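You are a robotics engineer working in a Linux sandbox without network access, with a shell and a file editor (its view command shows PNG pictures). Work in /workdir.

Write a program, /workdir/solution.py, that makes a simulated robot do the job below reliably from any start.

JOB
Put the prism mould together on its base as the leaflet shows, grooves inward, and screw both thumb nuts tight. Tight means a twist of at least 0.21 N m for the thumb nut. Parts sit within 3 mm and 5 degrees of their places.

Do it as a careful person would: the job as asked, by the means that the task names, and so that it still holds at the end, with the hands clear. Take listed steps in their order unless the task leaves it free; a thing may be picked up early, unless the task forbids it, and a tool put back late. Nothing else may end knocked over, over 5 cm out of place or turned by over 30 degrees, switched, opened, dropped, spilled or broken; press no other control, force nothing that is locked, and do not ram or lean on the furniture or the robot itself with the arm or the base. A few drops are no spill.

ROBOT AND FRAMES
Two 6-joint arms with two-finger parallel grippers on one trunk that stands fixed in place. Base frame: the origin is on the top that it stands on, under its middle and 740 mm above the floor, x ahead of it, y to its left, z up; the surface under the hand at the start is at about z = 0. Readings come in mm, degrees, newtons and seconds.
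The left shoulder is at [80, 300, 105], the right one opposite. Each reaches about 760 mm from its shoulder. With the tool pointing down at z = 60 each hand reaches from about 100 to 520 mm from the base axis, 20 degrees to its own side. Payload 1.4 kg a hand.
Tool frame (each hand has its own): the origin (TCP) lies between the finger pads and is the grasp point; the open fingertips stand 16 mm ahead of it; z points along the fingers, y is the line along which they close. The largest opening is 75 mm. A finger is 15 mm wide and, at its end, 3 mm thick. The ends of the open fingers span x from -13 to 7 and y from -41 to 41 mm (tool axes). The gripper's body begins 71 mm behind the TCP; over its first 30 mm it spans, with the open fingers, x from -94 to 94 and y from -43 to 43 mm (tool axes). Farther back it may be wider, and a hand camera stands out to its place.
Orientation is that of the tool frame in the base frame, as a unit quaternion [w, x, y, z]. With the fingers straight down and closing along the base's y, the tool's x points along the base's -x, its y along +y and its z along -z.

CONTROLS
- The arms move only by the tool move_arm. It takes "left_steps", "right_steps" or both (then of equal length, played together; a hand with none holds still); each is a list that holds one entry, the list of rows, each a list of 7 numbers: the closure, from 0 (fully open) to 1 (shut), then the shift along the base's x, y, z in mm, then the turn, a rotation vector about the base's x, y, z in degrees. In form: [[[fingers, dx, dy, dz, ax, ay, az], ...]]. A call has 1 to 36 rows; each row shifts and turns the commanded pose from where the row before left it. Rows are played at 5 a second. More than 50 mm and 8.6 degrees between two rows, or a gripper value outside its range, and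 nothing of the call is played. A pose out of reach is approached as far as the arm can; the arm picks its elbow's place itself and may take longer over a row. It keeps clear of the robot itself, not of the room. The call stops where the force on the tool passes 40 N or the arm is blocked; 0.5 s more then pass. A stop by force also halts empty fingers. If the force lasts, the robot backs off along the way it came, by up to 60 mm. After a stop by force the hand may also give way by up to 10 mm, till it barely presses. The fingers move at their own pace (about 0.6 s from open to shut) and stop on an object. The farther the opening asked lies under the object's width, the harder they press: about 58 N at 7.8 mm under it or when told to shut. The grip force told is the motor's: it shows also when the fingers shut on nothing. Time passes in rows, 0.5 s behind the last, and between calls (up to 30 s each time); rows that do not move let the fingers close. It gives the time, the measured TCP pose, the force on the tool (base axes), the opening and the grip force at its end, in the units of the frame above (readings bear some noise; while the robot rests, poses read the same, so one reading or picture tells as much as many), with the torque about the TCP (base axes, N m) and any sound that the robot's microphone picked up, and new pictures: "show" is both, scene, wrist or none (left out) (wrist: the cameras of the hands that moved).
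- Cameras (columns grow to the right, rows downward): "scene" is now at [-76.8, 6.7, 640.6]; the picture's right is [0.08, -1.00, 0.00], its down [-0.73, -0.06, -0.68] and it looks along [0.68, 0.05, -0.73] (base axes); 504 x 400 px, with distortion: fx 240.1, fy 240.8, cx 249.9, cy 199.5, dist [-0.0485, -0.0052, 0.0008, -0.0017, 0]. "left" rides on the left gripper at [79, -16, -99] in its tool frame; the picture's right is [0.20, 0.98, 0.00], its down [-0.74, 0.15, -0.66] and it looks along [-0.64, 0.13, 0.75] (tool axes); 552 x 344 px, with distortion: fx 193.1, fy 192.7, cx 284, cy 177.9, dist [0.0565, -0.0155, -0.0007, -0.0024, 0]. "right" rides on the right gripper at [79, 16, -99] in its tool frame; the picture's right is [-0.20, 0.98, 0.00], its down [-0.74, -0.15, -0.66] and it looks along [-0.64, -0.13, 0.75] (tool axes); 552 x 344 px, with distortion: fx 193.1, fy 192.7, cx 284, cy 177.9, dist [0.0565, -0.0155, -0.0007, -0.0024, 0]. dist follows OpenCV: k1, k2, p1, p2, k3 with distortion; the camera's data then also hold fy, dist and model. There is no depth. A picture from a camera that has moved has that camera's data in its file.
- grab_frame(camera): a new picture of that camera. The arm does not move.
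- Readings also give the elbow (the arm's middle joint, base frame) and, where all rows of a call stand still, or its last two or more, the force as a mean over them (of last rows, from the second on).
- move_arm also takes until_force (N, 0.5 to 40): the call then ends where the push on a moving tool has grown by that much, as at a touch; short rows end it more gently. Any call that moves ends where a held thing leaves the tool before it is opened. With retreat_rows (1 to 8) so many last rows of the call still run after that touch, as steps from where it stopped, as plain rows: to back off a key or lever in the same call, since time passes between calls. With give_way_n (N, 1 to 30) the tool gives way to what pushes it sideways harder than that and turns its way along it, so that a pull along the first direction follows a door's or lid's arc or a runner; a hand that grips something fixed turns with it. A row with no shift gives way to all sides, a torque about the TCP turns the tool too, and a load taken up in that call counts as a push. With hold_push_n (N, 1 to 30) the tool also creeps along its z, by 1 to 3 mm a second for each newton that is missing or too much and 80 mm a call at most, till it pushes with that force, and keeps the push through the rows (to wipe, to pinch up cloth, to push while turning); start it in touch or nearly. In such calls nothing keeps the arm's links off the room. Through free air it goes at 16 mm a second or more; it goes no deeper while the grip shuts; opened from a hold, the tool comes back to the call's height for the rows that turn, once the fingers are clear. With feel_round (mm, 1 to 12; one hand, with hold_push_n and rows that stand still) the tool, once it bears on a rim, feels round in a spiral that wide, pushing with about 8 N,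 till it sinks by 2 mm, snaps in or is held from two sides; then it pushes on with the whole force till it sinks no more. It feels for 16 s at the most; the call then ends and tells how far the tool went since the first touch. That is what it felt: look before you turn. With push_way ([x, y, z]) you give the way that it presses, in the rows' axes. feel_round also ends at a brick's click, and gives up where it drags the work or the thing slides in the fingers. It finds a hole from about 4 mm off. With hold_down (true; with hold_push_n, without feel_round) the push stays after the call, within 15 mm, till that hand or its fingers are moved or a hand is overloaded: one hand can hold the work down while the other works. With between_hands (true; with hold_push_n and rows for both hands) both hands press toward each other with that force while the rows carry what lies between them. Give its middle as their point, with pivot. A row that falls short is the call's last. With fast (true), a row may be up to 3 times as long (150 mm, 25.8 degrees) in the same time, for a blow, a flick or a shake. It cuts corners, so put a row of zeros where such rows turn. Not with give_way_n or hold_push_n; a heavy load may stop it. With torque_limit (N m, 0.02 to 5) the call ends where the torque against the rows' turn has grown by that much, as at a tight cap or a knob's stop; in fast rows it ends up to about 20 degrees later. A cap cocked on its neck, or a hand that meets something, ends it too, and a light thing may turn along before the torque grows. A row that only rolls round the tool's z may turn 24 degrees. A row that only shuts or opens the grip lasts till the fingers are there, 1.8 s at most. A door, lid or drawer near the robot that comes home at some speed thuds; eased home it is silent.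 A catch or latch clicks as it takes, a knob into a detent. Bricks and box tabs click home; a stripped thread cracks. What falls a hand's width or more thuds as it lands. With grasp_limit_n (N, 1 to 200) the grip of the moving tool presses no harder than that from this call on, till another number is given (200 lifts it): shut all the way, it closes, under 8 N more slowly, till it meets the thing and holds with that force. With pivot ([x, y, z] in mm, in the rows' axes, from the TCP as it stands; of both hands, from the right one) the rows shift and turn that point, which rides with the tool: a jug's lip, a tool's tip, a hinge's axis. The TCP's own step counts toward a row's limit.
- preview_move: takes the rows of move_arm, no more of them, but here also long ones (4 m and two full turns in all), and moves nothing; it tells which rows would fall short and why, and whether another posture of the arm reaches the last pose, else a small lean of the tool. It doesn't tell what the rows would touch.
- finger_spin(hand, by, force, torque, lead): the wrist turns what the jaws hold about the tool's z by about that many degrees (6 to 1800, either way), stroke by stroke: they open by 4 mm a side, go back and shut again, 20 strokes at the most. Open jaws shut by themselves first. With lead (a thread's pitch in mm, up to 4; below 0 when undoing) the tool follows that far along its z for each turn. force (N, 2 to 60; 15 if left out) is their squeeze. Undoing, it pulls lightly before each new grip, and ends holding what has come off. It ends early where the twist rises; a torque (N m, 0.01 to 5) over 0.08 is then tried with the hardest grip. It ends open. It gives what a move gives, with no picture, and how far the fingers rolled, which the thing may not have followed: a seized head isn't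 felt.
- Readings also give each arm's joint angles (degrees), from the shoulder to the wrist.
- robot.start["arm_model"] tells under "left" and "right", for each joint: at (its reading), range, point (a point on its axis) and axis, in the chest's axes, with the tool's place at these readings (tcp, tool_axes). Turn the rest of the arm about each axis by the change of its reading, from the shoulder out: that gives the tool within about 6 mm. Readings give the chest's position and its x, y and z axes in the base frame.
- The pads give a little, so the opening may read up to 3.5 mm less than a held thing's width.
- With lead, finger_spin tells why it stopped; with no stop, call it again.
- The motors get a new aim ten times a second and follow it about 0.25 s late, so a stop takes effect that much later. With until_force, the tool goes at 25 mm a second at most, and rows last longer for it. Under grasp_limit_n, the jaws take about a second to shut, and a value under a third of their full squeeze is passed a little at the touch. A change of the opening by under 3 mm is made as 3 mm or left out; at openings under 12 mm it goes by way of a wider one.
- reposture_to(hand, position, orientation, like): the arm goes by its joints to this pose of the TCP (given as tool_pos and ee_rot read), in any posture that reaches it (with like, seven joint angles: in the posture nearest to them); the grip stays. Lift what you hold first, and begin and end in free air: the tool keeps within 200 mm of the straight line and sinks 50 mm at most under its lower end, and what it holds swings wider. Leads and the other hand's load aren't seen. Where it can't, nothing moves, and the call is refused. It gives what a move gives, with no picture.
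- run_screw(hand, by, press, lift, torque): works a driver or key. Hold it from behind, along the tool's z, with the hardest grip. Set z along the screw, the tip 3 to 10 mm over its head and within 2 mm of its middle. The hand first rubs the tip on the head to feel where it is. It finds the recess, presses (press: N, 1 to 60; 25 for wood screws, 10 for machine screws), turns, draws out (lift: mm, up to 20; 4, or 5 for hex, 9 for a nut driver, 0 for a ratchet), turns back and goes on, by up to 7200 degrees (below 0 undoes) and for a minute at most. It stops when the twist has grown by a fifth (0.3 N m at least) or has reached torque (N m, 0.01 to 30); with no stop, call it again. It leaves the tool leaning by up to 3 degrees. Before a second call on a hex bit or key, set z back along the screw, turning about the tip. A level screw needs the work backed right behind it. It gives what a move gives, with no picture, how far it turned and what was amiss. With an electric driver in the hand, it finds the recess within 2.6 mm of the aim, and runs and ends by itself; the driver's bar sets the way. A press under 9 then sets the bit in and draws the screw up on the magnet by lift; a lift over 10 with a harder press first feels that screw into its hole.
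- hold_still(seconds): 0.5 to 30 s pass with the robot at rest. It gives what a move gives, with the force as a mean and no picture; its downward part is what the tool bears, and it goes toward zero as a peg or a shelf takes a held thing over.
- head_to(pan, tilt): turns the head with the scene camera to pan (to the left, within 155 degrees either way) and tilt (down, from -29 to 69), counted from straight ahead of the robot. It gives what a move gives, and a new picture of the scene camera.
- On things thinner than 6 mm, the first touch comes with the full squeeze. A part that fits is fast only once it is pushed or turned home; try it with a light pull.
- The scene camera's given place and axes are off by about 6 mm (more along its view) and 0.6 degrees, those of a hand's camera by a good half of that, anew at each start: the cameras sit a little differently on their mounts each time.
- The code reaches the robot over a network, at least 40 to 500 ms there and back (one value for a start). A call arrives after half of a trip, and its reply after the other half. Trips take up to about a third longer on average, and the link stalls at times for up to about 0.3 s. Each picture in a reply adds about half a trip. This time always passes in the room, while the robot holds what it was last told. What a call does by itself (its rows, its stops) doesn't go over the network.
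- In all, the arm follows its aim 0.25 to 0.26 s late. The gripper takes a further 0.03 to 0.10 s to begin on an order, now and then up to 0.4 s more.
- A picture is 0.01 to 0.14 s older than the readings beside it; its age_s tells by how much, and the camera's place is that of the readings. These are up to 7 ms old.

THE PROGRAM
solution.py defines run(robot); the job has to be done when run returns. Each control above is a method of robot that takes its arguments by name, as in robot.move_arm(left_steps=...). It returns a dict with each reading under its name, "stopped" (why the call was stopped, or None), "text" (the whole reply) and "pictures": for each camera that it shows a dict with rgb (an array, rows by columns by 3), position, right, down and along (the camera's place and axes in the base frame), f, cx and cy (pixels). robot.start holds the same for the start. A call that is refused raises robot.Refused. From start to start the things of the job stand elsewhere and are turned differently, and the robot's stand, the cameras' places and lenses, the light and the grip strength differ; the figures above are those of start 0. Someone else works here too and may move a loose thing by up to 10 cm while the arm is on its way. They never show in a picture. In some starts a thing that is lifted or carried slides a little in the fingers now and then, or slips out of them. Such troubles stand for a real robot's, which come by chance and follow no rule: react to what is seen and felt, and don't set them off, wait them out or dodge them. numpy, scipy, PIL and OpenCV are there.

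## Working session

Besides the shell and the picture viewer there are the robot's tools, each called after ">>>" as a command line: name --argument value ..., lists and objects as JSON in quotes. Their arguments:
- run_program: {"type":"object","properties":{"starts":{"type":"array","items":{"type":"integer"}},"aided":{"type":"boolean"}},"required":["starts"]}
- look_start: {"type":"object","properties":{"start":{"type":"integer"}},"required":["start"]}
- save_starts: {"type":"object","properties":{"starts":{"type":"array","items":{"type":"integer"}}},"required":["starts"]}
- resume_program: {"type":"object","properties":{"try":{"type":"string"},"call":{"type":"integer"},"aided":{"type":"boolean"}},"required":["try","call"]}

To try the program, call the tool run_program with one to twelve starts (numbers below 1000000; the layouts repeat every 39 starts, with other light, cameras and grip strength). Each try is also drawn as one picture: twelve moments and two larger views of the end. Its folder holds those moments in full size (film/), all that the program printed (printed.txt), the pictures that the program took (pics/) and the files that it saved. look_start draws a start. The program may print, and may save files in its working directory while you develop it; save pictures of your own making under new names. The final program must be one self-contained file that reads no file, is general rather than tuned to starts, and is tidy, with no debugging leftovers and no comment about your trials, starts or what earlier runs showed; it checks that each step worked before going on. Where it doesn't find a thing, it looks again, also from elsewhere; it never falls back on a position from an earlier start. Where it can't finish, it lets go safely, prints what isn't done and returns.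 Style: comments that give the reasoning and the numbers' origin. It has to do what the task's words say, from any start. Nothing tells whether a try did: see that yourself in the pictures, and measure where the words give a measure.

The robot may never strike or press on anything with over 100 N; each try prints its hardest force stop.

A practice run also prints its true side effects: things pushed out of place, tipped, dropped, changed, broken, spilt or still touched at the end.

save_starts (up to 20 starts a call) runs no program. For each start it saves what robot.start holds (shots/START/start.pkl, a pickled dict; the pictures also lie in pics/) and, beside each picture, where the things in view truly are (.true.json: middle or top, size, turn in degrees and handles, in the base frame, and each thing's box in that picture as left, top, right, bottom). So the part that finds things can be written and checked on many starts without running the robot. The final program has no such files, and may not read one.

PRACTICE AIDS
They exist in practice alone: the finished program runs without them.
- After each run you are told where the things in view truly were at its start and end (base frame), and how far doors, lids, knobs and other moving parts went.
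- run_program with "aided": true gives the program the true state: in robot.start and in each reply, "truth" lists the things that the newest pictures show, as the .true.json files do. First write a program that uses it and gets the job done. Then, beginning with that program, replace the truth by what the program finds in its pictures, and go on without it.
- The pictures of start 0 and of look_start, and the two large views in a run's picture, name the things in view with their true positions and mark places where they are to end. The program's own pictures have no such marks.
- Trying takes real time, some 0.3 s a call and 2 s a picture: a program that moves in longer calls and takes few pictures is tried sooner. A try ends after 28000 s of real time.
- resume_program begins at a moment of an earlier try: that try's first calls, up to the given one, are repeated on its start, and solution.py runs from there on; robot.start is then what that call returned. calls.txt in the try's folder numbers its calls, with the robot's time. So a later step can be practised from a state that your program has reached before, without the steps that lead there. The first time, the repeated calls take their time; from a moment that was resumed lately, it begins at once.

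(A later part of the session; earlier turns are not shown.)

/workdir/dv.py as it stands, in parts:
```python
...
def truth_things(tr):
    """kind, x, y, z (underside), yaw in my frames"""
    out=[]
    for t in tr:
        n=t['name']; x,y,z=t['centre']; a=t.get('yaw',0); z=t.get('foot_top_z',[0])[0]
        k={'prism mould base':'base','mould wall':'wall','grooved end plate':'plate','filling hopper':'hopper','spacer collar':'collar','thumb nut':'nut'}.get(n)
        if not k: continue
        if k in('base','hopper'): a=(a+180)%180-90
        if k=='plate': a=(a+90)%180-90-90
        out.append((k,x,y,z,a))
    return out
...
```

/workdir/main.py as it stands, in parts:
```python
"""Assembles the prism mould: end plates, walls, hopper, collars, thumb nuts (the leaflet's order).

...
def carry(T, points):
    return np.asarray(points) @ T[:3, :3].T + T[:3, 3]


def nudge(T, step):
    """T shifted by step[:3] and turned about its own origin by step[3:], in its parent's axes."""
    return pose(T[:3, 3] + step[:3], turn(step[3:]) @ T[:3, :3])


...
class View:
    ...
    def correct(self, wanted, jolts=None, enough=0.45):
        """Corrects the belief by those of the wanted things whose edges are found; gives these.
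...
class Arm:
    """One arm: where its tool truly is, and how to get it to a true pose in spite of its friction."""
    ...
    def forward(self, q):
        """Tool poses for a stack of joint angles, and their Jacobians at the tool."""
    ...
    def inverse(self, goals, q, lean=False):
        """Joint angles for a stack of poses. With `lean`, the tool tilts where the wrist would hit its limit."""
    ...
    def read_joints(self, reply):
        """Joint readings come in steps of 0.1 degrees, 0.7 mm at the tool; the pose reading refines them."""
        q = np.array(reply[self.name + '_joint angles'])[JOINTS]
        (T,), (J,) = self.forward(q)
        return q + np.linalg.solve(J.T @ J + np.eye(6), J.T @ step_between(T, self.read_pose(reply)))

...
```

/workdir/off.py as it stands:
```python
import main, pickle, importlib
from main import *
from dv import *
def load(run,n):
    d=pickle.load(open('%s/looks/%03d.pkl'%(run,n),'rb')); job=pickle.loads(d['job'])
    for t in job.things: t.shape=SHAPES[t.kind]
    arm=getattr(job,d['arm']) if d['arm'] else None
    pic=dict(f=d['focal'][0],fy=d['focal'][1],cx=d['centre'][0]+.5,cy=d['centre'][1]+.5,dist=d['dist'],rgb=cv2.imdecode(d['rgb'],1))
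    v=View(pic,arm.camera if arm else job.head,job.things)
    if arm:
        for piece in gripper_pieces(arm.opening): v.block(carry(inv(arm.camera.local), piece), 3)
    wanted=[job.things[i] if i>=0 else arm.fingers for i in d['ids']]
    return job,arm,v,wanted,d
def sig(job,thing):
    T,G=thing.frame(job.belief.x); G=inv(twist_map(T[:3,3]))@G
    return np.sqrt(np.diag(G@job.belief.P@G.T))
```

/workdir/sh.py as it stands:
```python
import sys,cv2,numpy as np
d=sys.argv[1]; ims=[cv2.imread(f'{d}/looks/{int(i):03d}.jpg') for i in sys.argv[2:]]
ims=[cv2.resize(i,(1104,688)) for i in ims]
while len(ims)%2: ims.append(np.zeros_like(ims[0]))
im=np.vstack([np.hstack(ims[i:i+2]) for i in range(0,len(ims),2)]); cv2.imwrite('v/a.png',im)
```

```bash
cd /workdir && grep -v "inch\|^choose" runs/009_start0/printed.txt | cut -c1-150 | head -150
```

```text
    [0 c5 t14 r] [ 0.8  0.3 -2.  -1.  -0.   0.1] | b401:0.84 F102:0.85
    [1 c8 t26 l] [ 6.6 -2.6 -1.5  5.5  1.1  1.6] | b390:0.86 F102:0.87
CALL 8 t 25.9
STEP ('plate', 1)
      jolt plate [-2.21 -0.    0.   -0.   -0.    0.46]
    [2 c10 t33 l] [ 1.2 -0.9  1.6  0.5 -0.3 -0.5] | w193:0.68 w191:0.65 w222:0.74 p134:0.86 F102:0.82
    [3 c12 t37 l] [ 1.6  0.6 -0.4  0.   0.3  0.1] | w177:0.62 w226:0.65 w196:0.80 p141:0.79
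  grasp miss [ 0.41 -0.24 -0.03 -0.1   0.09  0.04]
      jolt plate [ 0.49  1.66  0.   -0.    0.    0.14]
    [4 c15 t41 l] [-0.5 -0.2 -1.6  0.1 -0.1 -0.2] | w183:0.50 w209:0.62 w103:0.66 p205:0.74
  closed 11.7 58.2
      jolt plate [ 3.33 -0.03 -3.87  0.18  0.96 -0.06]
    [5 c18 t45 l] [-0.3  0.1 -0.5  0.1  0.1  0.2] | w183:0.64 w200:0.68 P120:0.85
  held [ 3.62 -0.06 -5.34  0.16  0.73 -0.02] [0.1, -0.1, -8.2]
    [6 c20 t54 l] [-0.1  0.2 -0.1 -0.4 -0.  -0.1] | b262:0.86 P116:0.81
    [7 c22 t57 l] [ 0.3  0.9 -0.5 -0.1 -0.1 -0.2] | b249:0.84 P115:0.87
  align [ 4.2  -1.84  3.71  0.19 -0.08 -0.18]
    [8 c31 t67 l] [-0.1  0.6 -0.4 -0.1 -0.  -0.3] | b243:0.86 P115:0.87
  align [ 1.39 -1.02  2.99 -0.57 -0.07 -0.03]
    [9 c39 t77 l] [ 0.   0.1  0.  -0.1 -0.  -0.1] | b245:0.86 P115:0.86
  align [ 0.12 -0.35  2.82 -0.91 -0.44  0.02]
  touch [-0.64 -0.16 -0.36 -0.81 -0.33  0.38]
    [10 c43 t82 l] [ 0.2  0.1 -0.   0.  -0.  -0. ] | b244:0.86 P116:0.85
  entered [-6.42 -9.12] [ 2.25  0.24  2.23 -0.76 -0.8  -0.3 ] [0.4, -0.3, -4.4]
  down [ 0.5  -2.44] [ 1.73 -0.26 -0.97 -0.69 -0.87 -0.09] [1.4, -0.5, -2.3]
    [11 c48 t89 l] [ 0.1 -0.1  0.1 -0.  -0.   0. ] | b250:0.86 p122:0.85
  placed [ 0.78  0.14 -0.46 -0.15 -0.46  0.04] 0.8451580360180825
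   truth [('base', 336.0, 44.0, 0.0, -1.0), ('plate', 338.0, 130.0, 10.0, -1.0), ('plate', 238.0, -280.0, 4.0, -90.0)]
CALL 48 t 89.1
STEP ('plate', -1)
    [12 c51 t103 r] [2.9 0.6 1.  0.  0.7 0.2] | p129:0.91 c40:0.88 c50:0.89 n67:0.81 F102:0.88
    [13 c53 t107 r] [ 0.7 -0.7  0.8 -0.1  0.4 -0.1] | p134:0.90 c41:0.88 n73:0.80
  grasp miss [ 0.5  -0.34  0.75  0.08 -0.1   0.03]
      jolt plate [ 1.27  2.42  0.   -0.    0.    0.08]
    [14 c56 t111 r] [-2.5 -1.5 -2.2  0.5 -0.9 -0.5] | p184:0.83 c31:0.90 n83:0.59
  closed 11.7 57.8
      jolt plate [ 0.4   0.1  -1.17 -0.28 -0.65 -0.31]
    [15 c59 t115 r] [ 0.3  0.7 -0.3  0.2  0.1  0.2] | P110:0.86 c56:0.90 n79:0.71
  held [-0.51  0.08 -3.25 -0.39 -0.31 -0.3 ] [-1.3, -0.5, -9.0]
    [16 c61 t124 r] [ 1.3 -1.8 -0.4 -0.1 -0.3  0.2] | b175:0.83 p165:0.82 P104:0.87
      jolt plate [-0.73 -0.06  0.67 -0.09 -0.82 -0.04]
    [17 c63 t128 r] [-0.8 -0.9  0.   0.4 -0.1  0. ] | b182:0.84 p108:0.81 P110:0.87 c73:0.90
  align [ 9.77 -1.18 -0.64 -1.04 -1.09 -0.02]
    [18 c72 t140 r] [ 0.2 -0.8 -0.4 -0.  -0.  -0. ] | b172:0.85 p148:0.83 P108:0.86 c70:0.90
  align [ 0.74 -0.97  4.02  0.42 -0.63  0.12]
    [19 c81 t149 r] [-0.1 -0.2 -0.2  0.   0.   0. ] | b173:0.86 p146:0.82 P108:0.88 c70:0.90
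  align [-0.55 -0.43  2.76  0.05 -0.72  0.12]
    [20 c90 t159 r] [ 0.2 -0.  -0.2  0.  -0.  -0. ] | b171:0.86 p156:0.85 P107:0.86 c69:0.90
  align [ 1.16  2.78  5.22 -0.2  -0.03  0.22]
  touch [-1.58 -0.81 -3.46 -1.05 -0.09  0.22]
    [21 c101 t172 r] [ 0.2 -0.6  0.2  0.  -0.   0.1] | b176:0.84 p130:0.84 P106:0.88 c72:0.90
  entered [-3.66 -0.26] [-1.21 -1.11  8.04 -0.45 -1.01  0.18] [5.3, 2.5, -2.6]
      jolt plate [-0.7  -0.01  0.14  0.03 -0.7  -0.14]
    [22 c103 t176 r] [-0.2  0.1 -0.2 -0.   0.   0. ] | b170:0.85 p177:0.82 P110:0.87 c69:0.89
  align [-2.89  1.87 10.01 -0.09  0.42  0.48]
    [23 c112 t187 r] [-0.6  0.4  0.4  0.1  0.   0.1] | b171:0.85 p152:0.82 P105:0.87 c70:0.90
  align [ 0.04  0.16  3.56  0.84  0.39 -0.12]
  touch [-0.47 -0.   -1.77  1.04  0.32 -0.08]
    [24 c123 t199 r] [ 0.4 -0.4 -0.3 -0.1 -0.1 -0. ] | b173:0.85 p135:0.82 P104:0.88 c75:0.90
  entered [-3.91 -5.45] [-0.64 -0.15  5.32  1.1   0.43 -0.23] [1.2, -0.5, -0.1]
      jolt plate [-0.56 -0.01 -0.07  0.02 -0.63 -0.08]
    [25 c125 t202 r] [-0.3  0.3  0.  -0.   0.   0. ] | b171:0.85 p155:0.82 P110:0.84 c69:0.90
  align [-0.43 -0.27  7.88 -0.37  0.16 -0.07]
    [26 c134 t212 r] [ 0.2 -0.3 -0.1 -0.   0.   0. ] | b173:0.84 p139:0.80 P103:0.88 c69:0.90
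  align [ 0.48  0.04  4.1  -0.88  0.42 -0.19]
  touch [ 1.13  0.03 -4.03 -0.71 -0.53  0.18]
    [27 c145 t225 r] [ 0.3 -0.   0.1  0.  -0.  -0. ] | b189:0.85 p100:0.80 P86:0.87 c73:0.89
  entered [-11.2  -9. ] [ 2.01 -0.96 -0.1  -0.71 -0.65  0.22] [0.3, -0.2, 0.6]
  down [-1.13 -0.16] [ 1.61 -0.97 -0.64 -0.31 -0.28  0.1 ] [-0.9, 0.1, -0.6]
      jolt plate [ 0.4  -0.89 -0.42 -0.45 -1.    0.36]
    [28 c150 t231 r] [-0.4  0.4 -0.1  0.   0.   0. ] | b171:0.84 p179:0.83 p117:0.86 c66:0.90
  placed [ 1.31 -0.33 -1.06  0.29 -1.1   0.31] 0.859365294440196
   truth [('base', 336.0, 44.0, 0.0, -1.0), ('plate', 338.0, 130.0, 10.0, -1.0), ('plate', 334.0, -42.0, 10.0, -1.0)]
CALL 150 t 231.4
STEP ('wall', 75.0)
    [29 c153 t244 l] [ 4.1 -2.5  3.2 -1.  -0.4  0.3] | w153:0.67 w151:0.69 w149:0.83 w141:0.76 F102:0.83
    [30 c155 t247 l] [ 0.2 -0.5  0.8 -0.3 -0.  -0.1] | w196:0.64 w129:0.65 w147:0.82 w159:0.73
  grasp miss [ 0.2   0.4  -0.77 -0.4   0.18  0.03]
    [31 c162 t255 l] [ 1.1  0.5 -0.7  0.2 -0.1  0.2] | w204:0.58 w135:0.63 w155:0.77 w150:0.68
  closed 9.9 57.8
    [32 c165 t259 l] [ 0.2  0.1  0.1 -0.   0.   0. ] | w206:0.70 w143:0.57 W97:0.85 w188:0.73
  held [-0.08  0.22  0.49 -0.47 -0.26  0.12] [0.4, 0.8, -7.5]
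    [33 c168 t270 l] [ 1.4  1.2 -0.1  0.1  0.4 -0.1] | b208:0.83 W98:0.85 p129:0.85 p166:0.88
    [34 c170 t273 l] [-0.1 -0.2 -0.4 -0.1 -0.  -0.1] | b214:0.85 W97:0.80 p148:0.85 p174:0.86
  align [-0.99  0.65  3.5   0.46  0.82  0.03]
  touch [-0.32 -0.38 -2.52 -0.14 -0.02 -0.  ]
    [35 c177 t282 l] [ 0.2  0.  -0.7 -0.1  0.1  0. ] | b205:0.80 W89:0.77 p145:0.86 p186:0.84
  entered [-12.15 -11.81] [ 0.33  0.83 28.02  0.11 -0.16  0.09] [5.0, -3.8, -4.3]
  down [1.13 1.59] [-0.22  0.82  1.36  0.16  0.14  0.12] [1.5, 0.8, 0.9]
    [36 c182 t290 l] [-0.5  0.3  0.8  0.1  0.1 -0. ] | b216:0.82 w100:0.81 p142:0.87 p177:0.84
  placed [-0.11  1.04  0.9  -0.18 -0.25 -0.23] 0.8148885006129701
   truth [('base', 336.0, 44.0, 0.0, -1.0), ('wall', 290.0, 326.0, 4.0, -90.0), ('wall', 340.0, 334.0, 4.0, -90.0), ('wall', 411.0, 43.0, 10.0, 88.0),
CALL 182 t 290.2
STEP ('wall', 25.0)
      jolt wall [-1.38  3.25 -0.    0.    0.    0.91]
    [37 c184 t300 l] [-0.3 -0.6  0.8 -0.8  0.1 -0.4] | w128:0.77 w125:0.68 w186:0.73 F102:0.88
    [38 c186 t303 l] [ 0.6  0.2  0.9 -0.3 -0.1 -0. ] | w159:0.81 w159:0.75 w184:0.71
  grasp miss [ 0.53 -0.39  0.11 -0.28 -0.04  0.05]
      jolt wall [-0.43  0.63 -0.    0.    0.   -0.49]
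    [39 c190 t308 l] [-0.1 -0.4  0.7 -0.3  0.1 -0.1] | w157:0.75 w150:0.78 w168:0.67
  closed 9.9 58.3
    [40 c193 t312 l] [ 0.   0.6 -0.3  0.1  0.1  0. ] | W96:0.80 w190:0.73 w179:0.71
  held [-0.83  0.21 -0.16 -0.37 -0.15  0.27] [-0.3, 0.8, -7.2]
      jolt wall [ 1.53 -0.1   0.42 -0.31  2.14 -0.18]
    [41 c196 t324 l] [-0.3  0.2 -0.   0.2  0.1  0. ] | b176:0.85 W95:0.87 w134:0.78 p212:0.84 p105:0.88
      jolt base [ 0.46  0.68 -0.    0.    0.   -0.  ]
    [42 c198 t327 l] [ 0.  -0.  -0.1  0.  -0.  -0. ] | b175:0.84 W94:0.85 w132:0.79 p217:0.86 p109:0.85
  align [-0.87  1.76  6.6   0.76  0.57 -0.17]
    [43 c207 t337 l] [ 0.2  0.  -0.2  0.  -0.  -0.1] | b171:0.84 W94:0.78 w132:0.80 p212:0.86 p114:0.84
  align [-0.12  0.61  3.12 -0.32 -0.38 -0.38]
  touch [ 0.69 -0.76  1.89 -0.86 -0.67 -0.31]
    [44 c218 t350 l] [-0.1  0.2  0.3  0.1  0.   0. ] | b168:0.81 W95:0.67 w131:0.74 p210:0.84 p116:0.80
  entered [-5.41 -8.46] [ 0.21 -0.54 33.06 -1.06 -0.62  0.21] [0.3, 0.6, -3.4]
  down [4.87 3.57] [-0.54  0.55  4.22 -0.46 -0.24 -0.09] [0.8, 1.3, 1.8]
  down [4.52 3.56] [-1.27  0.72  4.04 -0.34 -0.16 -0.18] [0.3, 2.2, 3.4]
  down [2.04 1.45] [-1.34  2.    1.75 -0.21 -0.36 -0.11] [0.3, 1.5, 8.1]
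    [45 c225 t361 l] [-0.3  0.2  0.2  0.1  0.1  0. ] | b171:0.83 w102:0.81 w123:0.65 p238:0.85 p107:0.82
  placed [-0.02  0.8   0.86 -0.22 -0.36 -0.14] 0.8060080950619992
   truth [('base', 336.0, 44.0, 0.0, -1.0), ('wall', 361.0, 44.0, 10.0, 89.0), ('wall', 340.0, 334.0, 4.0, -90.0), ('wall', 411.0, 43.0, 10.0, 88.0), 
CALL 225 t 360.7
STEP ('wall', -25.0)
    [46 c228 t372 l] [-0.  -0.6  1.5 -0.5 -0.1 -0.1] | w138:0.80 w165:0.82 F102:0.87
    [47 c230 t375 l] [ 0.1 -0.1  0.4 -0.3  0.1 -0.1] | w152:0.83 w194:0.79
  grasp miss [ 0.29  0.23 -0.43  0.12 -0.03 -0.05]
      jolt wall [-0.47 -0.06 -0.    0.    0.   -0.1 ]
    [48 c233 t379 l] [ 0.2  0.8  0.4 -0.2  0.1  0.2] | w158:0.76 w224:0.66
  closed 9.9 58.9
    [49 c236 t383 l] [ 0.1  0.1  0.1  0.   0.1 -0.1] | W95:0.68 w200:0.76
  held [-0.77  0.11  0.72 -0.41 -0.45  0.19] [0.2, -0.2, -7.5]
    [50 c239 t394 l] [-0.   0.3 -0.6  0.2  0.   0. ] | b135:0.84 w128:0.77 W95:0.84 w157:0.70 p277:0.86 p81:0.79
    [51 c241 t398 l] [-0.   0.1  0.   0.1  0.  -0. ] | b136:0.83 w131:0.80 W95:0.86 w174:0.66 p294:0.85 p79:0.81
  align [ 0.12  0.21  8.89  0.11  0.22 -0.27]
      jolt base [ 0.14 -0.29 -0.   -0.   -0.    0.11]
    [52 c244 t402 l] [-0.1  0.2  0.4  0.1 -0.  -0. ] | b138:0.82 w130:0.78 W95:0.84 w176:0.67 p294:0.86 p75:0.79
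  align [ 0.04 -0.09  3.68 -0.11  0.07  0.02]
  touch [-0.21 -0.79 -4.68 -0.26 -0.13  0.15]
    [53 c247 t406 l] [-0.   0.1 -0.3  0.1  0.1  0. ] | b133:0.81 w130:0.75 W87:0.80 w171:0.64 p306:0.86 p67:0.80
  entered [-11.49 -11.7 ] [ 0.22  0.15 28.4  -0.08 -0.21  0.06] [0.1, -1.3, -2.9]
  down [1.36 0.67] [-0.14  0.75  1.02 -0.24 -0.22  0.03] [0.7, 0.3, 1.8]
    [54 c252 t414 l] [-0.2  0.1 -0.   0.   0.  -0. ] | b143:0.83 w122:0.67 w88:0.81 w164:0.67 p308:0.86 p47:0.81
  placed [-0.39  0.54  0.45 -0.19 -0.46 -0.07] 0.8118474047529596
   truth [('base', 336.0, 44.0, 0.0, -1.0), ('wall', 361.0, 44.0, 10.0, 89.0), ('wall', 311.0, 45.0, 10.0, 89.0), ('wall', 411.0, 43.0, 10.0, 88.0), (
CALL 252 t 414.0
STEP ('wall', -75.0)
    [55 c254 t424 l] [ 1.  -0.2  0.3 -0.  -0.2  0.2] | w142:0.82 F102:0.88
    [56 c256 t427 l] [ 0.1 -0.2 -0.2  0.   0.   0.1] | w153:0.83
  grasp miss [ 0.06  0.72 -2.13  1.35  0.4   0.25]
      jolt wall [-0.13 -0.63 -0.    0.    0.   -0.11]
    [57 c264 t436 l] [ 0.2 -0.1  2.  -0.3 -0.3  0. ] | w152:0.78
  closed 9.9 58.3
```

```bash
cd /workdir && python sh.py runs/009_start0 26 61 63 68 69 64
```

```text
(no output)
```

View /workdir/v/a.png

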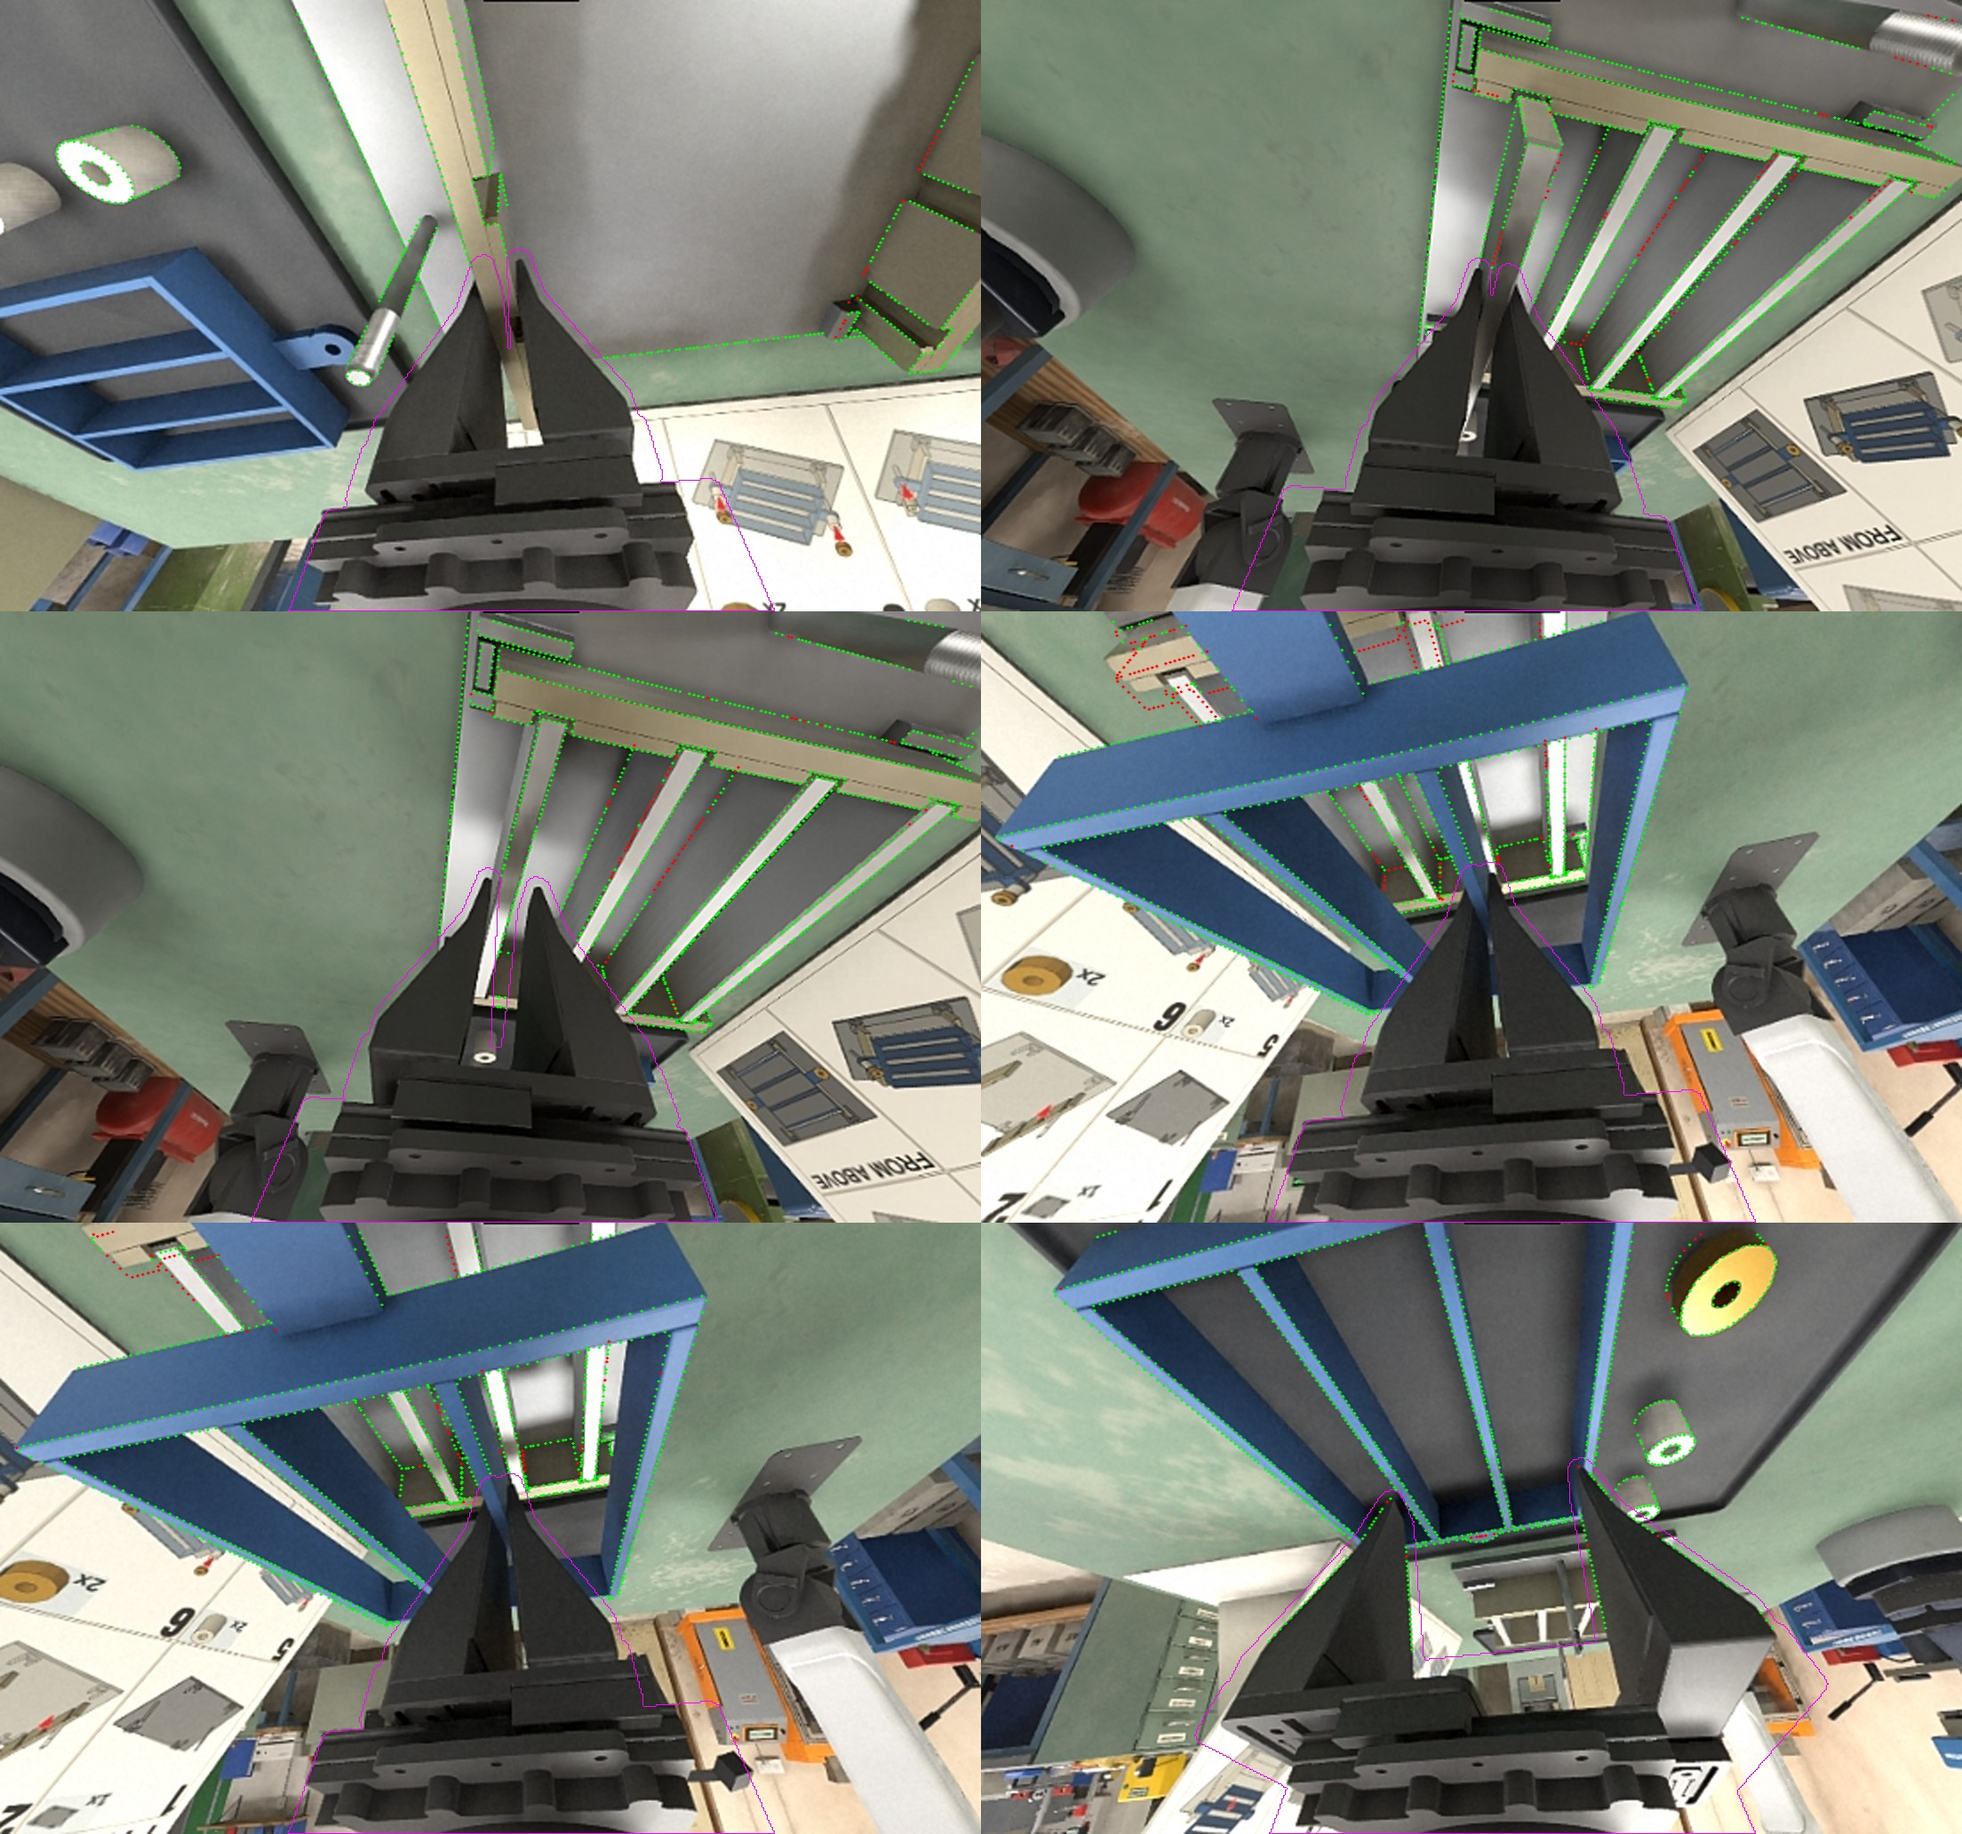

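```bash
cd /workdir && cat > t8.py <<'E'
from off import *
import sys
np.set_printoptions(precision=2,suppress=True,linewidth=220,formatter={'float':lambda v:'%5.2f'%v})
run=sys.argv[1]
log=pickle.load(open(run+'/log.pkl','rb'))
job,arm,v,wanted,d=load(run,int(sys.argv[2]))
aim=arm.aim; T=arm.forward(aim)[0][0]; rd=arm.reading; print(arm.band.T, arm.joints)
for i in range(d['call'],d['call']+int(sys.argv[3])):
    k,kw,r=log[i]
    rows=kw[arm.name+'_steps'][0]
    for row in rows: T=nudge(T,np.array(row[1:]))
    a=arm.inverse(T[None],aim)[0]; q=arm.read_joints(r)
    dj=(q+Arm.FLEX*(q-a))-(rd+Arm.FLEX*(rd-aim))
    print(i+1,len(rows),'daim',a-aim,'djoint',dj,'lag',q-a)
    aim,rd=a,q
E
python t8.py runs/009_start0 17 36; grep -A28 "^    \[17 c" runs/009_start0/printed.txt | grep inch | cut -c1-70;  python sh.py runs/009_start0 4 14
```

```text
[[ 0.04 -1.94 -0.72  1.92 -1.84 -0.04]
 [ 0.51  1.11  1.40  0.31  0.87  0.56]] [37.23 36.93 72.38 70.85 90.89 38.10]
64 9 daim [ 0.00 -0.94  1.53 -0.00 -1.85  0.00] djoint [ 0.07 -1.24  2.58 -0.83 -1.98  0.03] lag [-0.37  3.05  0.09 -2.37  2.50 -0.45]
65 3 daim [-0.00 -0.68  0.00 -0.26  1.88 -0.00] djoint [ 0.03  0.03  0.00  0.04 -0.02  0.01] lag [-0.35  3.70  0.09 -2.10  0.75 -0.44]
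66 3 daim [-0.00 -0.34 -0.00  0.08  0.22  0.00] djoint [ 0.02 -0.14  0.03 -0.00  0.21  0.01] lag [-0.33  3.89  0.12 -2.17  0.74 -0.43]
67 3 daim [ 0.00 -0.27  0.00  0.03  0.07  0.00] djoint [-0.01 -0.25  0.04  0.03  0.08 -0.01] lag [-0.34  3.91  0.16 -2.17  0.75 -0.44]
68 3 daim [-0.00 -0.18 -0.00  0.00  0.00 -0.00] djoint [ 0.02 -0.00  0.00  0.01  0.01 -0.06] lag [-0.32  4.07  0.16 -2.16  0.75 -0.49]
69 3 daim [ 0.00 -0.16 -0.00  0.00  0.00  0.07] djoint [-0.00 -0.73  0.06 -0.08 -0.00 -0.00] lag [-0.32  3.55  0.22 -2.24  0.75 -0.56]
70 2 daim [-0.00  2.69 -0.00  0.00 -0.00  0.05] djoint [ 0.06 -0.02 -0.03  0.03  0.17  0.02] lag [-0.28  1.04  0.19 -2.21  0.91 -0.58]
71 2 daim [-0.00  0.21  0.00 -0.00  0.00  0.11] djoint [-0.01  0.02  0.00  0.04 -0.00  0.05] lag [-0.29  0.86  0.19 -2.18  0.91 -0.64]
72 1 daim [ 0.00  0.00 -0.00  0.00 -0.00  0.00] djoint [-0.00 -0.00  0.00 -0.00  0.00 -0.00] lag [-0.29  0.86  0.19 -2.18  0.91 -0.64]
73 2 daim [ 0.28 -0.01  0.00 -0.00 -0.00  0.23] djoint [-0.09 -0.00  0.04 -0.02 -0.05  0.28] lag [-0.54  0.86  0.23 -2.19  0.87 -0.59]
74 3 daim [ 0.14  0.02 -0.00  0.00  0.00 -0.00] djoint [ 0.12 -0.00 -0.00 -0.00  0.02  0.18] lag [-0.55  0.85  0.23 -2.19  0.89 -0.44]
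75 2 daim [ 0.05  0.03 -0.00  0.00  0.00 -1.18] djoint [ 0.24  0.03  0.02  0.01  0.03  0.05] lag [-0.42  0.85  0.25 -2.19  0.91  0.68]
76 2 daim [-0.00 -0.00  0.00 -0.00  0.44 -0.06] djoint [ 0.00 -0.00  0.01 -0.00  0.11 -0.11] lag [-0.42  0.85  0.26 -2.19  0.60  0.63]
77 2 daim [ 0.00  0.00 -0.00  0.00  0.11  0.00] djoint [ 0.01 -0.02  0.05 -0.04  0.04  0.01] lag [-0.41  0.83  0.31 -2.23  0.54  0.63]
78 2 daim [ 0.00  0.00 -0.00  0.00  0.08  0.00] djoint [ 0.01  0.01  0.00 -0.01  0.00 -0.06] lag [-0.40  0.84  0.31 -2.24  0.48  0.58]
79 2 daim [ 0.00  0.00 -0.00  0.00  0.09  1.42] djoint [ 0.03  0.00  0.00  0.02  0.21  0.04] lag [-0.38  0.84  0.31 -2.22  0.59 -0.66]
80 2 daim [-0.00 -0.00  0.00 -0.00  0.00  0.08] djoint [-0.00  0.02 -0.00  0.03 -0.00 -0.01] lag [-0.39  0.86  0.31 -2.19  0.59 -0.75]
81 1 daim [ 0.00  0.00 -0.00  0.00  0.00  0.00] djoint [-0.01  0.02 -0.00  0.02 -0.04 -0.00] lag [-0.39  0.88  0.31 -2.17  0.55 -0.75]
82 2 daim [ 0.00  0.87 -3.50  1.15  0.00  0.02] djoint [ 0.04  0.06 -1.69  0.69  0.06  0.26] lag [-0.36  0.13  2.09 -2.59  0.61 -0.53]
83 5 daim [-0.00  0.64 -0.00  0.57  0.00 -1.48] djoint [ 0.01  0.87 -0.30  0.81  0.13 -0.14] lag [-0.36  0.34  1.81 -2.37  0.74  0.67]
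84 2 daim [ 0.00  0.23  0.00  0.20  0.00  0.00] djoint [ 0.06  0.26 -0.06  0.01  0.00 -0.09] lag [-0.32  0.37  1.74 -2.55  0.74  0.59]
85 2 daim [-0.00  0.00 -0.00  0.13  0.00  1.47] djoint [-0.00  0.05 -0.07  0.20  0.01 -0.05] lag [-0.32  0.41  1.68 -2.48  0.75 -0.78]
86 2 daim [-0.00  0.13  0.00 -0.00  0.00  0.08] djoint [-0.01  0.01  0.02 -0.04 -0.05  0.11] lag [-0.33  0.31  1.69 -2.52  0.71 -0.75]
87 2 daim [ 0.00  0.00 -0.00  0.05  0.21  0.07] djoint [-0.02  0.41 -0.42  0.46  0.16  0.22] lag [-0.34  0.68  1.29 -2.15  0.67 -0.61]
88 2 daim [-0.00  0.00 -0.00  0.00 -2.07 -1.51] djoint [ 0.05 -0.04 -0.00  0.04 -0.10  0.07] lag [-0.30  0.65  1.28 -2.11  2.49  0.81]
89 2 daim [ 0.00  0.00 -0.91  0.00  0.00 -0.11] djoint [ 0.02  0.02 -0.27 -0.01 -0.41 -0.22] lag [-0.29  0.67  1.91 -2.12  2.11  0.72]
90 1 daim [-0.00  0.00  0.00  0.00  0.00 -0.00] djoint [-0.03 -0.00 -0.28  0.04 -0.05 -0.13] lag [-0.31  0.67  1.63 -2.08  2.06  0.60]
91 4 daim [ 0.00  0.60  0.00  0.76  2.01  1.60] djoint [ 0.05  0.13 -0.04  0.06  0.47  0.20] lag [-0.28  0.23  1.58 -2.71  0.63 -0.66]
92 3 daim [-0.00  0.10  0.00  0.27  0.10 -0.00] djoint [ 0.01  0.03 -0.04  0.14  0.01  0.17] lag [-0.27  0.17  1.55 -2.83  0.55 -0.50]
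93 3 daim [ 0.00  0.07 -0.00  0.17  0.07 -1.50] djoint [ 0.02  0.20  0.01  0.24  0.23 -0.00] lag [-0.26  0.28  1.56 -2.76  0.69  0.85]
94 2 daim [ 0.00 -0.00  0.00  0.03  0.00  0.00] djoint [ 0.00  0.02 -0.03  0.03  0.00  0.00] lag [-0.26  0.31  1.53 -2.76  0.69  0.85]
95 2 daim [-0.00 -0.00  0.00  0.05  0.00 -0.00] djoint [ 0.05 -0.01  0.00 -0.04  0.04 -0.05] lag [-0.23  0.30  1.53 -2.85  0.73  0.81]
96 2 daim [-0.00  0.00 -0.00  0.03  0.00 -0.00] djoint [-0.00  0.03 -0.02  0.01 -0.00 -0.00] lag [-0.23  0.33  1.51 -2.86  0.73  0.80]
97 2 daim [-0.00 -0.00  0.00  0.05  0.00 -0.00] djoint [ 0.03  0.03 -0.05  0.55 -0.03 -0.04] lag [-0.21  0.36  1.46 -2.42  0.70  0.77]
98 3 daim [ 0.00  0.29 -0.92  0.00  0.13  0.00] djoint [-0.00  0.13 -0.55 -0.01  0.07 -0.06] lag [-0.21  0.21  1.81 -2.43  0.65  0.71]
99 4 daim [-0.00 -4.56  5.83 -4.22 -0.00  1.64] djoint [ 0.02 -0.87  3.25 -2.71 -0.06 -0.05] lag [-0.20  3.62 -0.72 -1.07  0.60 -0.81]
     inch [-0.7   0.08 -4.96  0.24  0.51 -0.  ]
     inch [-1.14  0.23 -5.02  0.24  0.6   0.01]
     inch [-0.73 -0.18 -4.36  0.15  0.38  0.03]
     inch [-0.48 -0.45 -3.02  0.19  0.19  0.03]
     inch [-0.63 -0.46 -2.99  0.18  0.19  0.11]
     inch [ 0.27  0.24  1.21  0.63 -0.4   0.11]
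     inch [ 0.37  0.09  1.22  0.5  -0.51  0.15]
     inch [ 0.25 -0.05  1.11  0.46 -0.46  0.09]
     inch [ 0.9  -0.95  0.43  0.45 -0.59 -0.23]
     inch [ 0.44 -0.23  0.44  0.43 -0.61 -0.29]
     inch [-0.71  0.76  0.14  0.37 -0.58 -0.11]
     inch [-0.53  0.35  0.05  0.29 -0.64  0.01]
     inch [-0.54  0.26 -0.06  0.26 -0.67  0.01]
     inch [-0.57  0.28 -0.16  0.26 -0.67  0.09]
     inch [-0.34 -0.23 -0.29  0.07 -0.77  0.07]
     inch [-0.46 -0.35 -0.4   0.04 -0.73  0.08]
     inch [ 3.61  3.09  5.45  0.56 -1.5  -0.11]
     inch [ 1.    0.5   1.62 -0.39 -0.47  0.05]
     inch [ 0.7   0.6   0.21 -0.51 -0.31  0.2 ]
     inch [ 0.2   0.09  0.35 -0.63 -0.17  0.24]
     inch [ 0.22  0.37  0.21 -0.59 -0.16  0.13]
     inch [ 0.16 -0.27 -0.54 -0.99  0.1  -0.11]
     inch [-0.35  0.19 -0.2  -0.92  0.15 -0.13]
```

View /workdir/v/a.png

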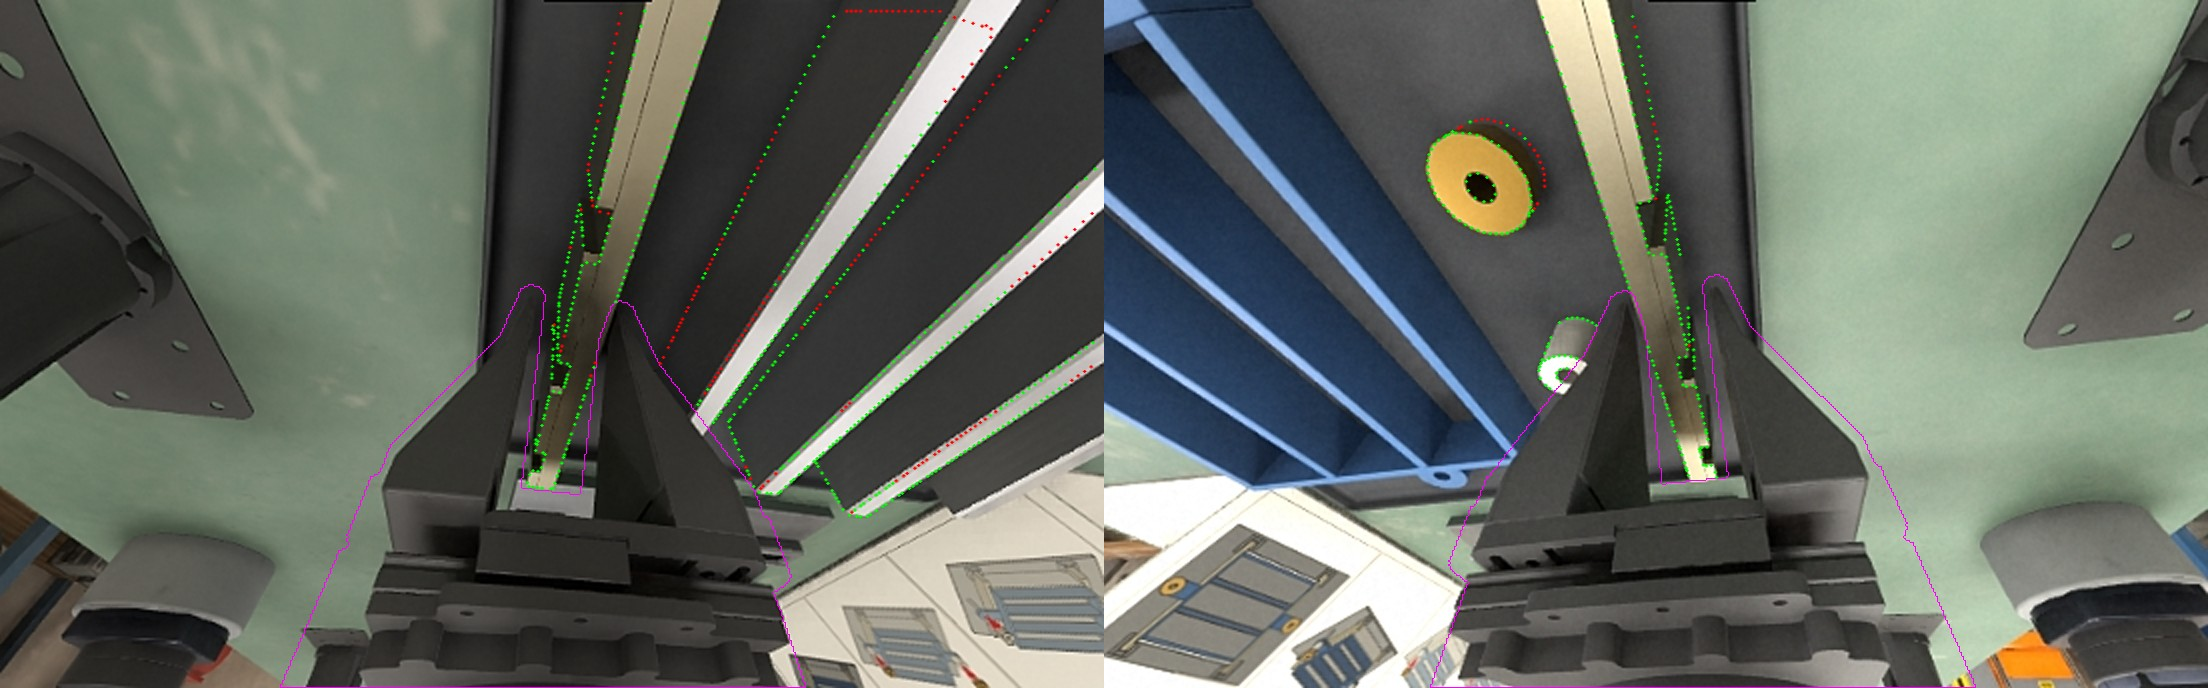

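```bash
cd /workdir && cat > ev.py <<'E'
"""belief (before next look) vs truth, for the held part / nearest target and the base"""
from off import *
import sys,glob
np.set_printoptions(precision=1,suppress=True,linewidth=220,formatter={'float':lambda v:'%5.1f'%v})
run=sys.argv[1]; N=len(glob.glob(run+'/looks/[0-9]*.pkl'))
for n in range(int(sys.argv[2]),min(N,int(sys.argv[3]))):
    job,arm,v,wanted,d=load(run,n)
    if arm is None: continue
    v.correct(wanted,{job.things[i]:j for i,j in d['jolts'].items()})
    out=''
    for t in wanted:
        if t.kind=='fingers' or not(t.parent is arm or t.kind=='base' or job.things.index(t) in d['jolts']): continue
        h={'base':102,'plate':40,'wall':40,'hopper':28,'collar':24,'nut':16}[t.kind]
        c=carry(t.pose,(0,0,h/2)); nm={'base':'prism mould base','wall':'mould wall','plate':'grooved end plate','hopper':'filling hopper','collar':'spacer collar','nut':'thumb nut'}[t.kind]
        tr=[np.array(q['centre']) for q in d['truth'] if q['name']==nm]
        if tr: out+=' %s%s %s'%(t.kind,'*' if t.parent is arm else '',min((c-q for q in tr),key=norm))
    print(n,arm.name[0],out)
E
python ev.py runs/009_start0 2 45 | grep -v jolt; python t8.py runs/009_start0 16 2;  python t8.py runs/009_start0 6 2; python t8.py runs/009_start0 33 2
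```

```text
2 l  plate [ -3.6  -1.1   0.0]
3 l  plate [ -3.0  -1.3   0.0]
4 l  plate [ -2.8  -0.0   0.0]
5 l  plate* [ -3.5   2.5   3.8]
6 l  base [ -0.7   0.6  -0.0] plate* [ -0.4   0.9  -0.7]
7 l  base [ -0.4   1.0  -0.0] plate* [ -0.4   1.1  -0.3]
8 l  base [ -0.3   1.3   0.0] plate* [ -0.0   1.5  -1.0]
9 l  base [ -0.3   1.4   0.0] plate* [  0.6   2.3  -1.2]
10 l  base [ -0.7   1.3   0.0] plate* [  0.1   1.8  -0.8]
11 l  base [ -0.5   1.2   0.0] plate [  0.2   1.4  -0.5]
12 r  plate [ -0.7   0.2  -0.0]
13 r  plate [ -0.9   0.2   0.0]
14 r  plate [ -0.9   0.7  -0.0]
15 r  plate* [ -0.7   0.7   1.0]
16 r  base [  0.7   1.8   0.0] plate* [  1.2   1.8   0.5]
17 r  base [ -0.4   0.9  -0.0] plate* [ -0.2   0.2  -0.7]
18 r  base [ -0.5   0.9  -0.0] plate* [ -0.2   0.8  -1.0]
19 r  base [ -0.6   0.8  -0.0] plate* [  0.4   0.4  -1.3]
20 r  base [ -0.6   0.8  -0.0] plate* [  0.3  -0.3  -0.8]
21 r  base [ -0.7   0.9  -0.0] plate* [  0.5  -0.0  -1.0]
22 r  base [ -0.6   0.9  -0.0] plate* [  0.3  -0.2  -1.0]
23 r  base [ -0.6   0.8  -0.0] plate* [  0.2  -0.3  -1.5]
24 r  base [ -0.9   1.0  -0.0] plate* [  0.3   0.5  -1.7]
25 r  base [ -0.8   1.0  -0.0] plate* [  0.5  -0.1  -1.1]
26 r  base [ -0.8   1.0  -0.0] plate* [  0.5   0.3  -1.9]
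27 r  base [ -1.0   1.1  -0.0] plate* [  0.5   0.5  -1.1]
28 r  base [ -0.5   0.8  -0.0] plate [  0.2   0.3  -1.1]
29 l  wall [  0.2   1.3  -0.0]
30 l  wall [  0.2   1.7  -0.0]
31 l  wall [  0.3   1.9  -0.0]
32 l  wall* [  0.1   1.2   0.1]
33 l  base [ -2.3  -1.0  -0.0] wall* [ -2.0  -1.0  -1.2]
34 l  base [ -2.2  -1.2  -0.0] wall* [ -2.1  -1.5  -0.5]
35 l  base [ -2.6  -1.3  -0.0] wall* [ -2.5  -1.5  -1.0]
36 l  base [ -2.7  -1.3  -0.0] wall [ -3.1  -1.2   0.9]
37 l  wall [ -1.4   1.4  -0.0]
38 l  wall [ -1.3   1.4  -0.0]
39 l  wall [ -1.5   1.6  -0.0]
40 l  wall* [ -1.1   2.3   0.1]
41 l  base [ -3.5  -1.6  -0.0] wall* [ -3.6  -1.9   1.3]
42 l  base [ -3.1  -0.9  -0.0] wall* [ -3.0  -0.4   1.6]
43 l  base [ -3.1  -1.0  -0.0] wall* [ -3.6  -0.3   2.1]
44 l  base [ -3.5  -0.7  -0.0] wall* [ -3.8  -1.0   2.0]
[[-0.09 -0.63 -1.29  1.50 -0.98 -0.05]
 [ 0.50  0.88  1.22  0.43  0.29  0.56]] [37.26 39.87 61.64 77.20 91.08 37.66]
62 7 daim [ 0.19 -4.99 11.78 -5.76 -2.33  0.47] djoint [-0.03 -2.94 10.74 -6.35 -0.19  0.44] lag [-0.41  3.33 -0.93 -1.62  2.63 -0.47]
63 1 daim [-0.00  0.00 -0.00  0.00  0.00 -0.00] djoint [ 0.00 -0.00  0.00  0.00  0.00  0.00] lag [-0.41  3.33 -0.93 -1.62  2.63 -0.47]
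[[-0.12 -1.38 -1.70  1.59 -1.08 -0.01]
 [ 0.47  0.59  0.94  0.20  0.67  0.51]] [27.39 26.45 84.48 64.15 86.97 24.46]
21 6 daim [-1.72 -5.76  8.36 -3.26 -1.67 -1.34] djoint [-0.63 -3.11  7.74 -3.62 -0.12 -0.26] lag [ 0.52  3.27  0.15 -1.80  1.81  0.53]
22 1 daim [-0.00  0.00 -0.00  0.00 -0.00 -0.00] djoint [-0.03 -0.02  0.02 -0.04 -0.01 -0.06] lag [ 0.50  3.25  0.17 -1.83  1.80  0.48]
[[-0.19 -1.19 -1.54  0.47  0.41 -0.05]
 [ 0.55  1.39  1.24  0.56  0.99  0.69]] [37.53 36.07 58.22 79.47 82.42 -54.81]
169 5 daim [ 0.06 -3.29  7.81 -6.19  2.28 -0.06] djoint [ 0.02  0.53  5.37 -5.08  0.32 -0.00] lag [-0.27  3.31  0.37  0.05 -1.28  0.72]
170 1 daim [-0.00 -0.00  0.00 -0.00  0.00 -0.00] djoint [ 0.00  0.00  0.00  0.00  0.00  0.00] lag [-0.27  3.31  0.37  0.05 -1.28  0.72]
```

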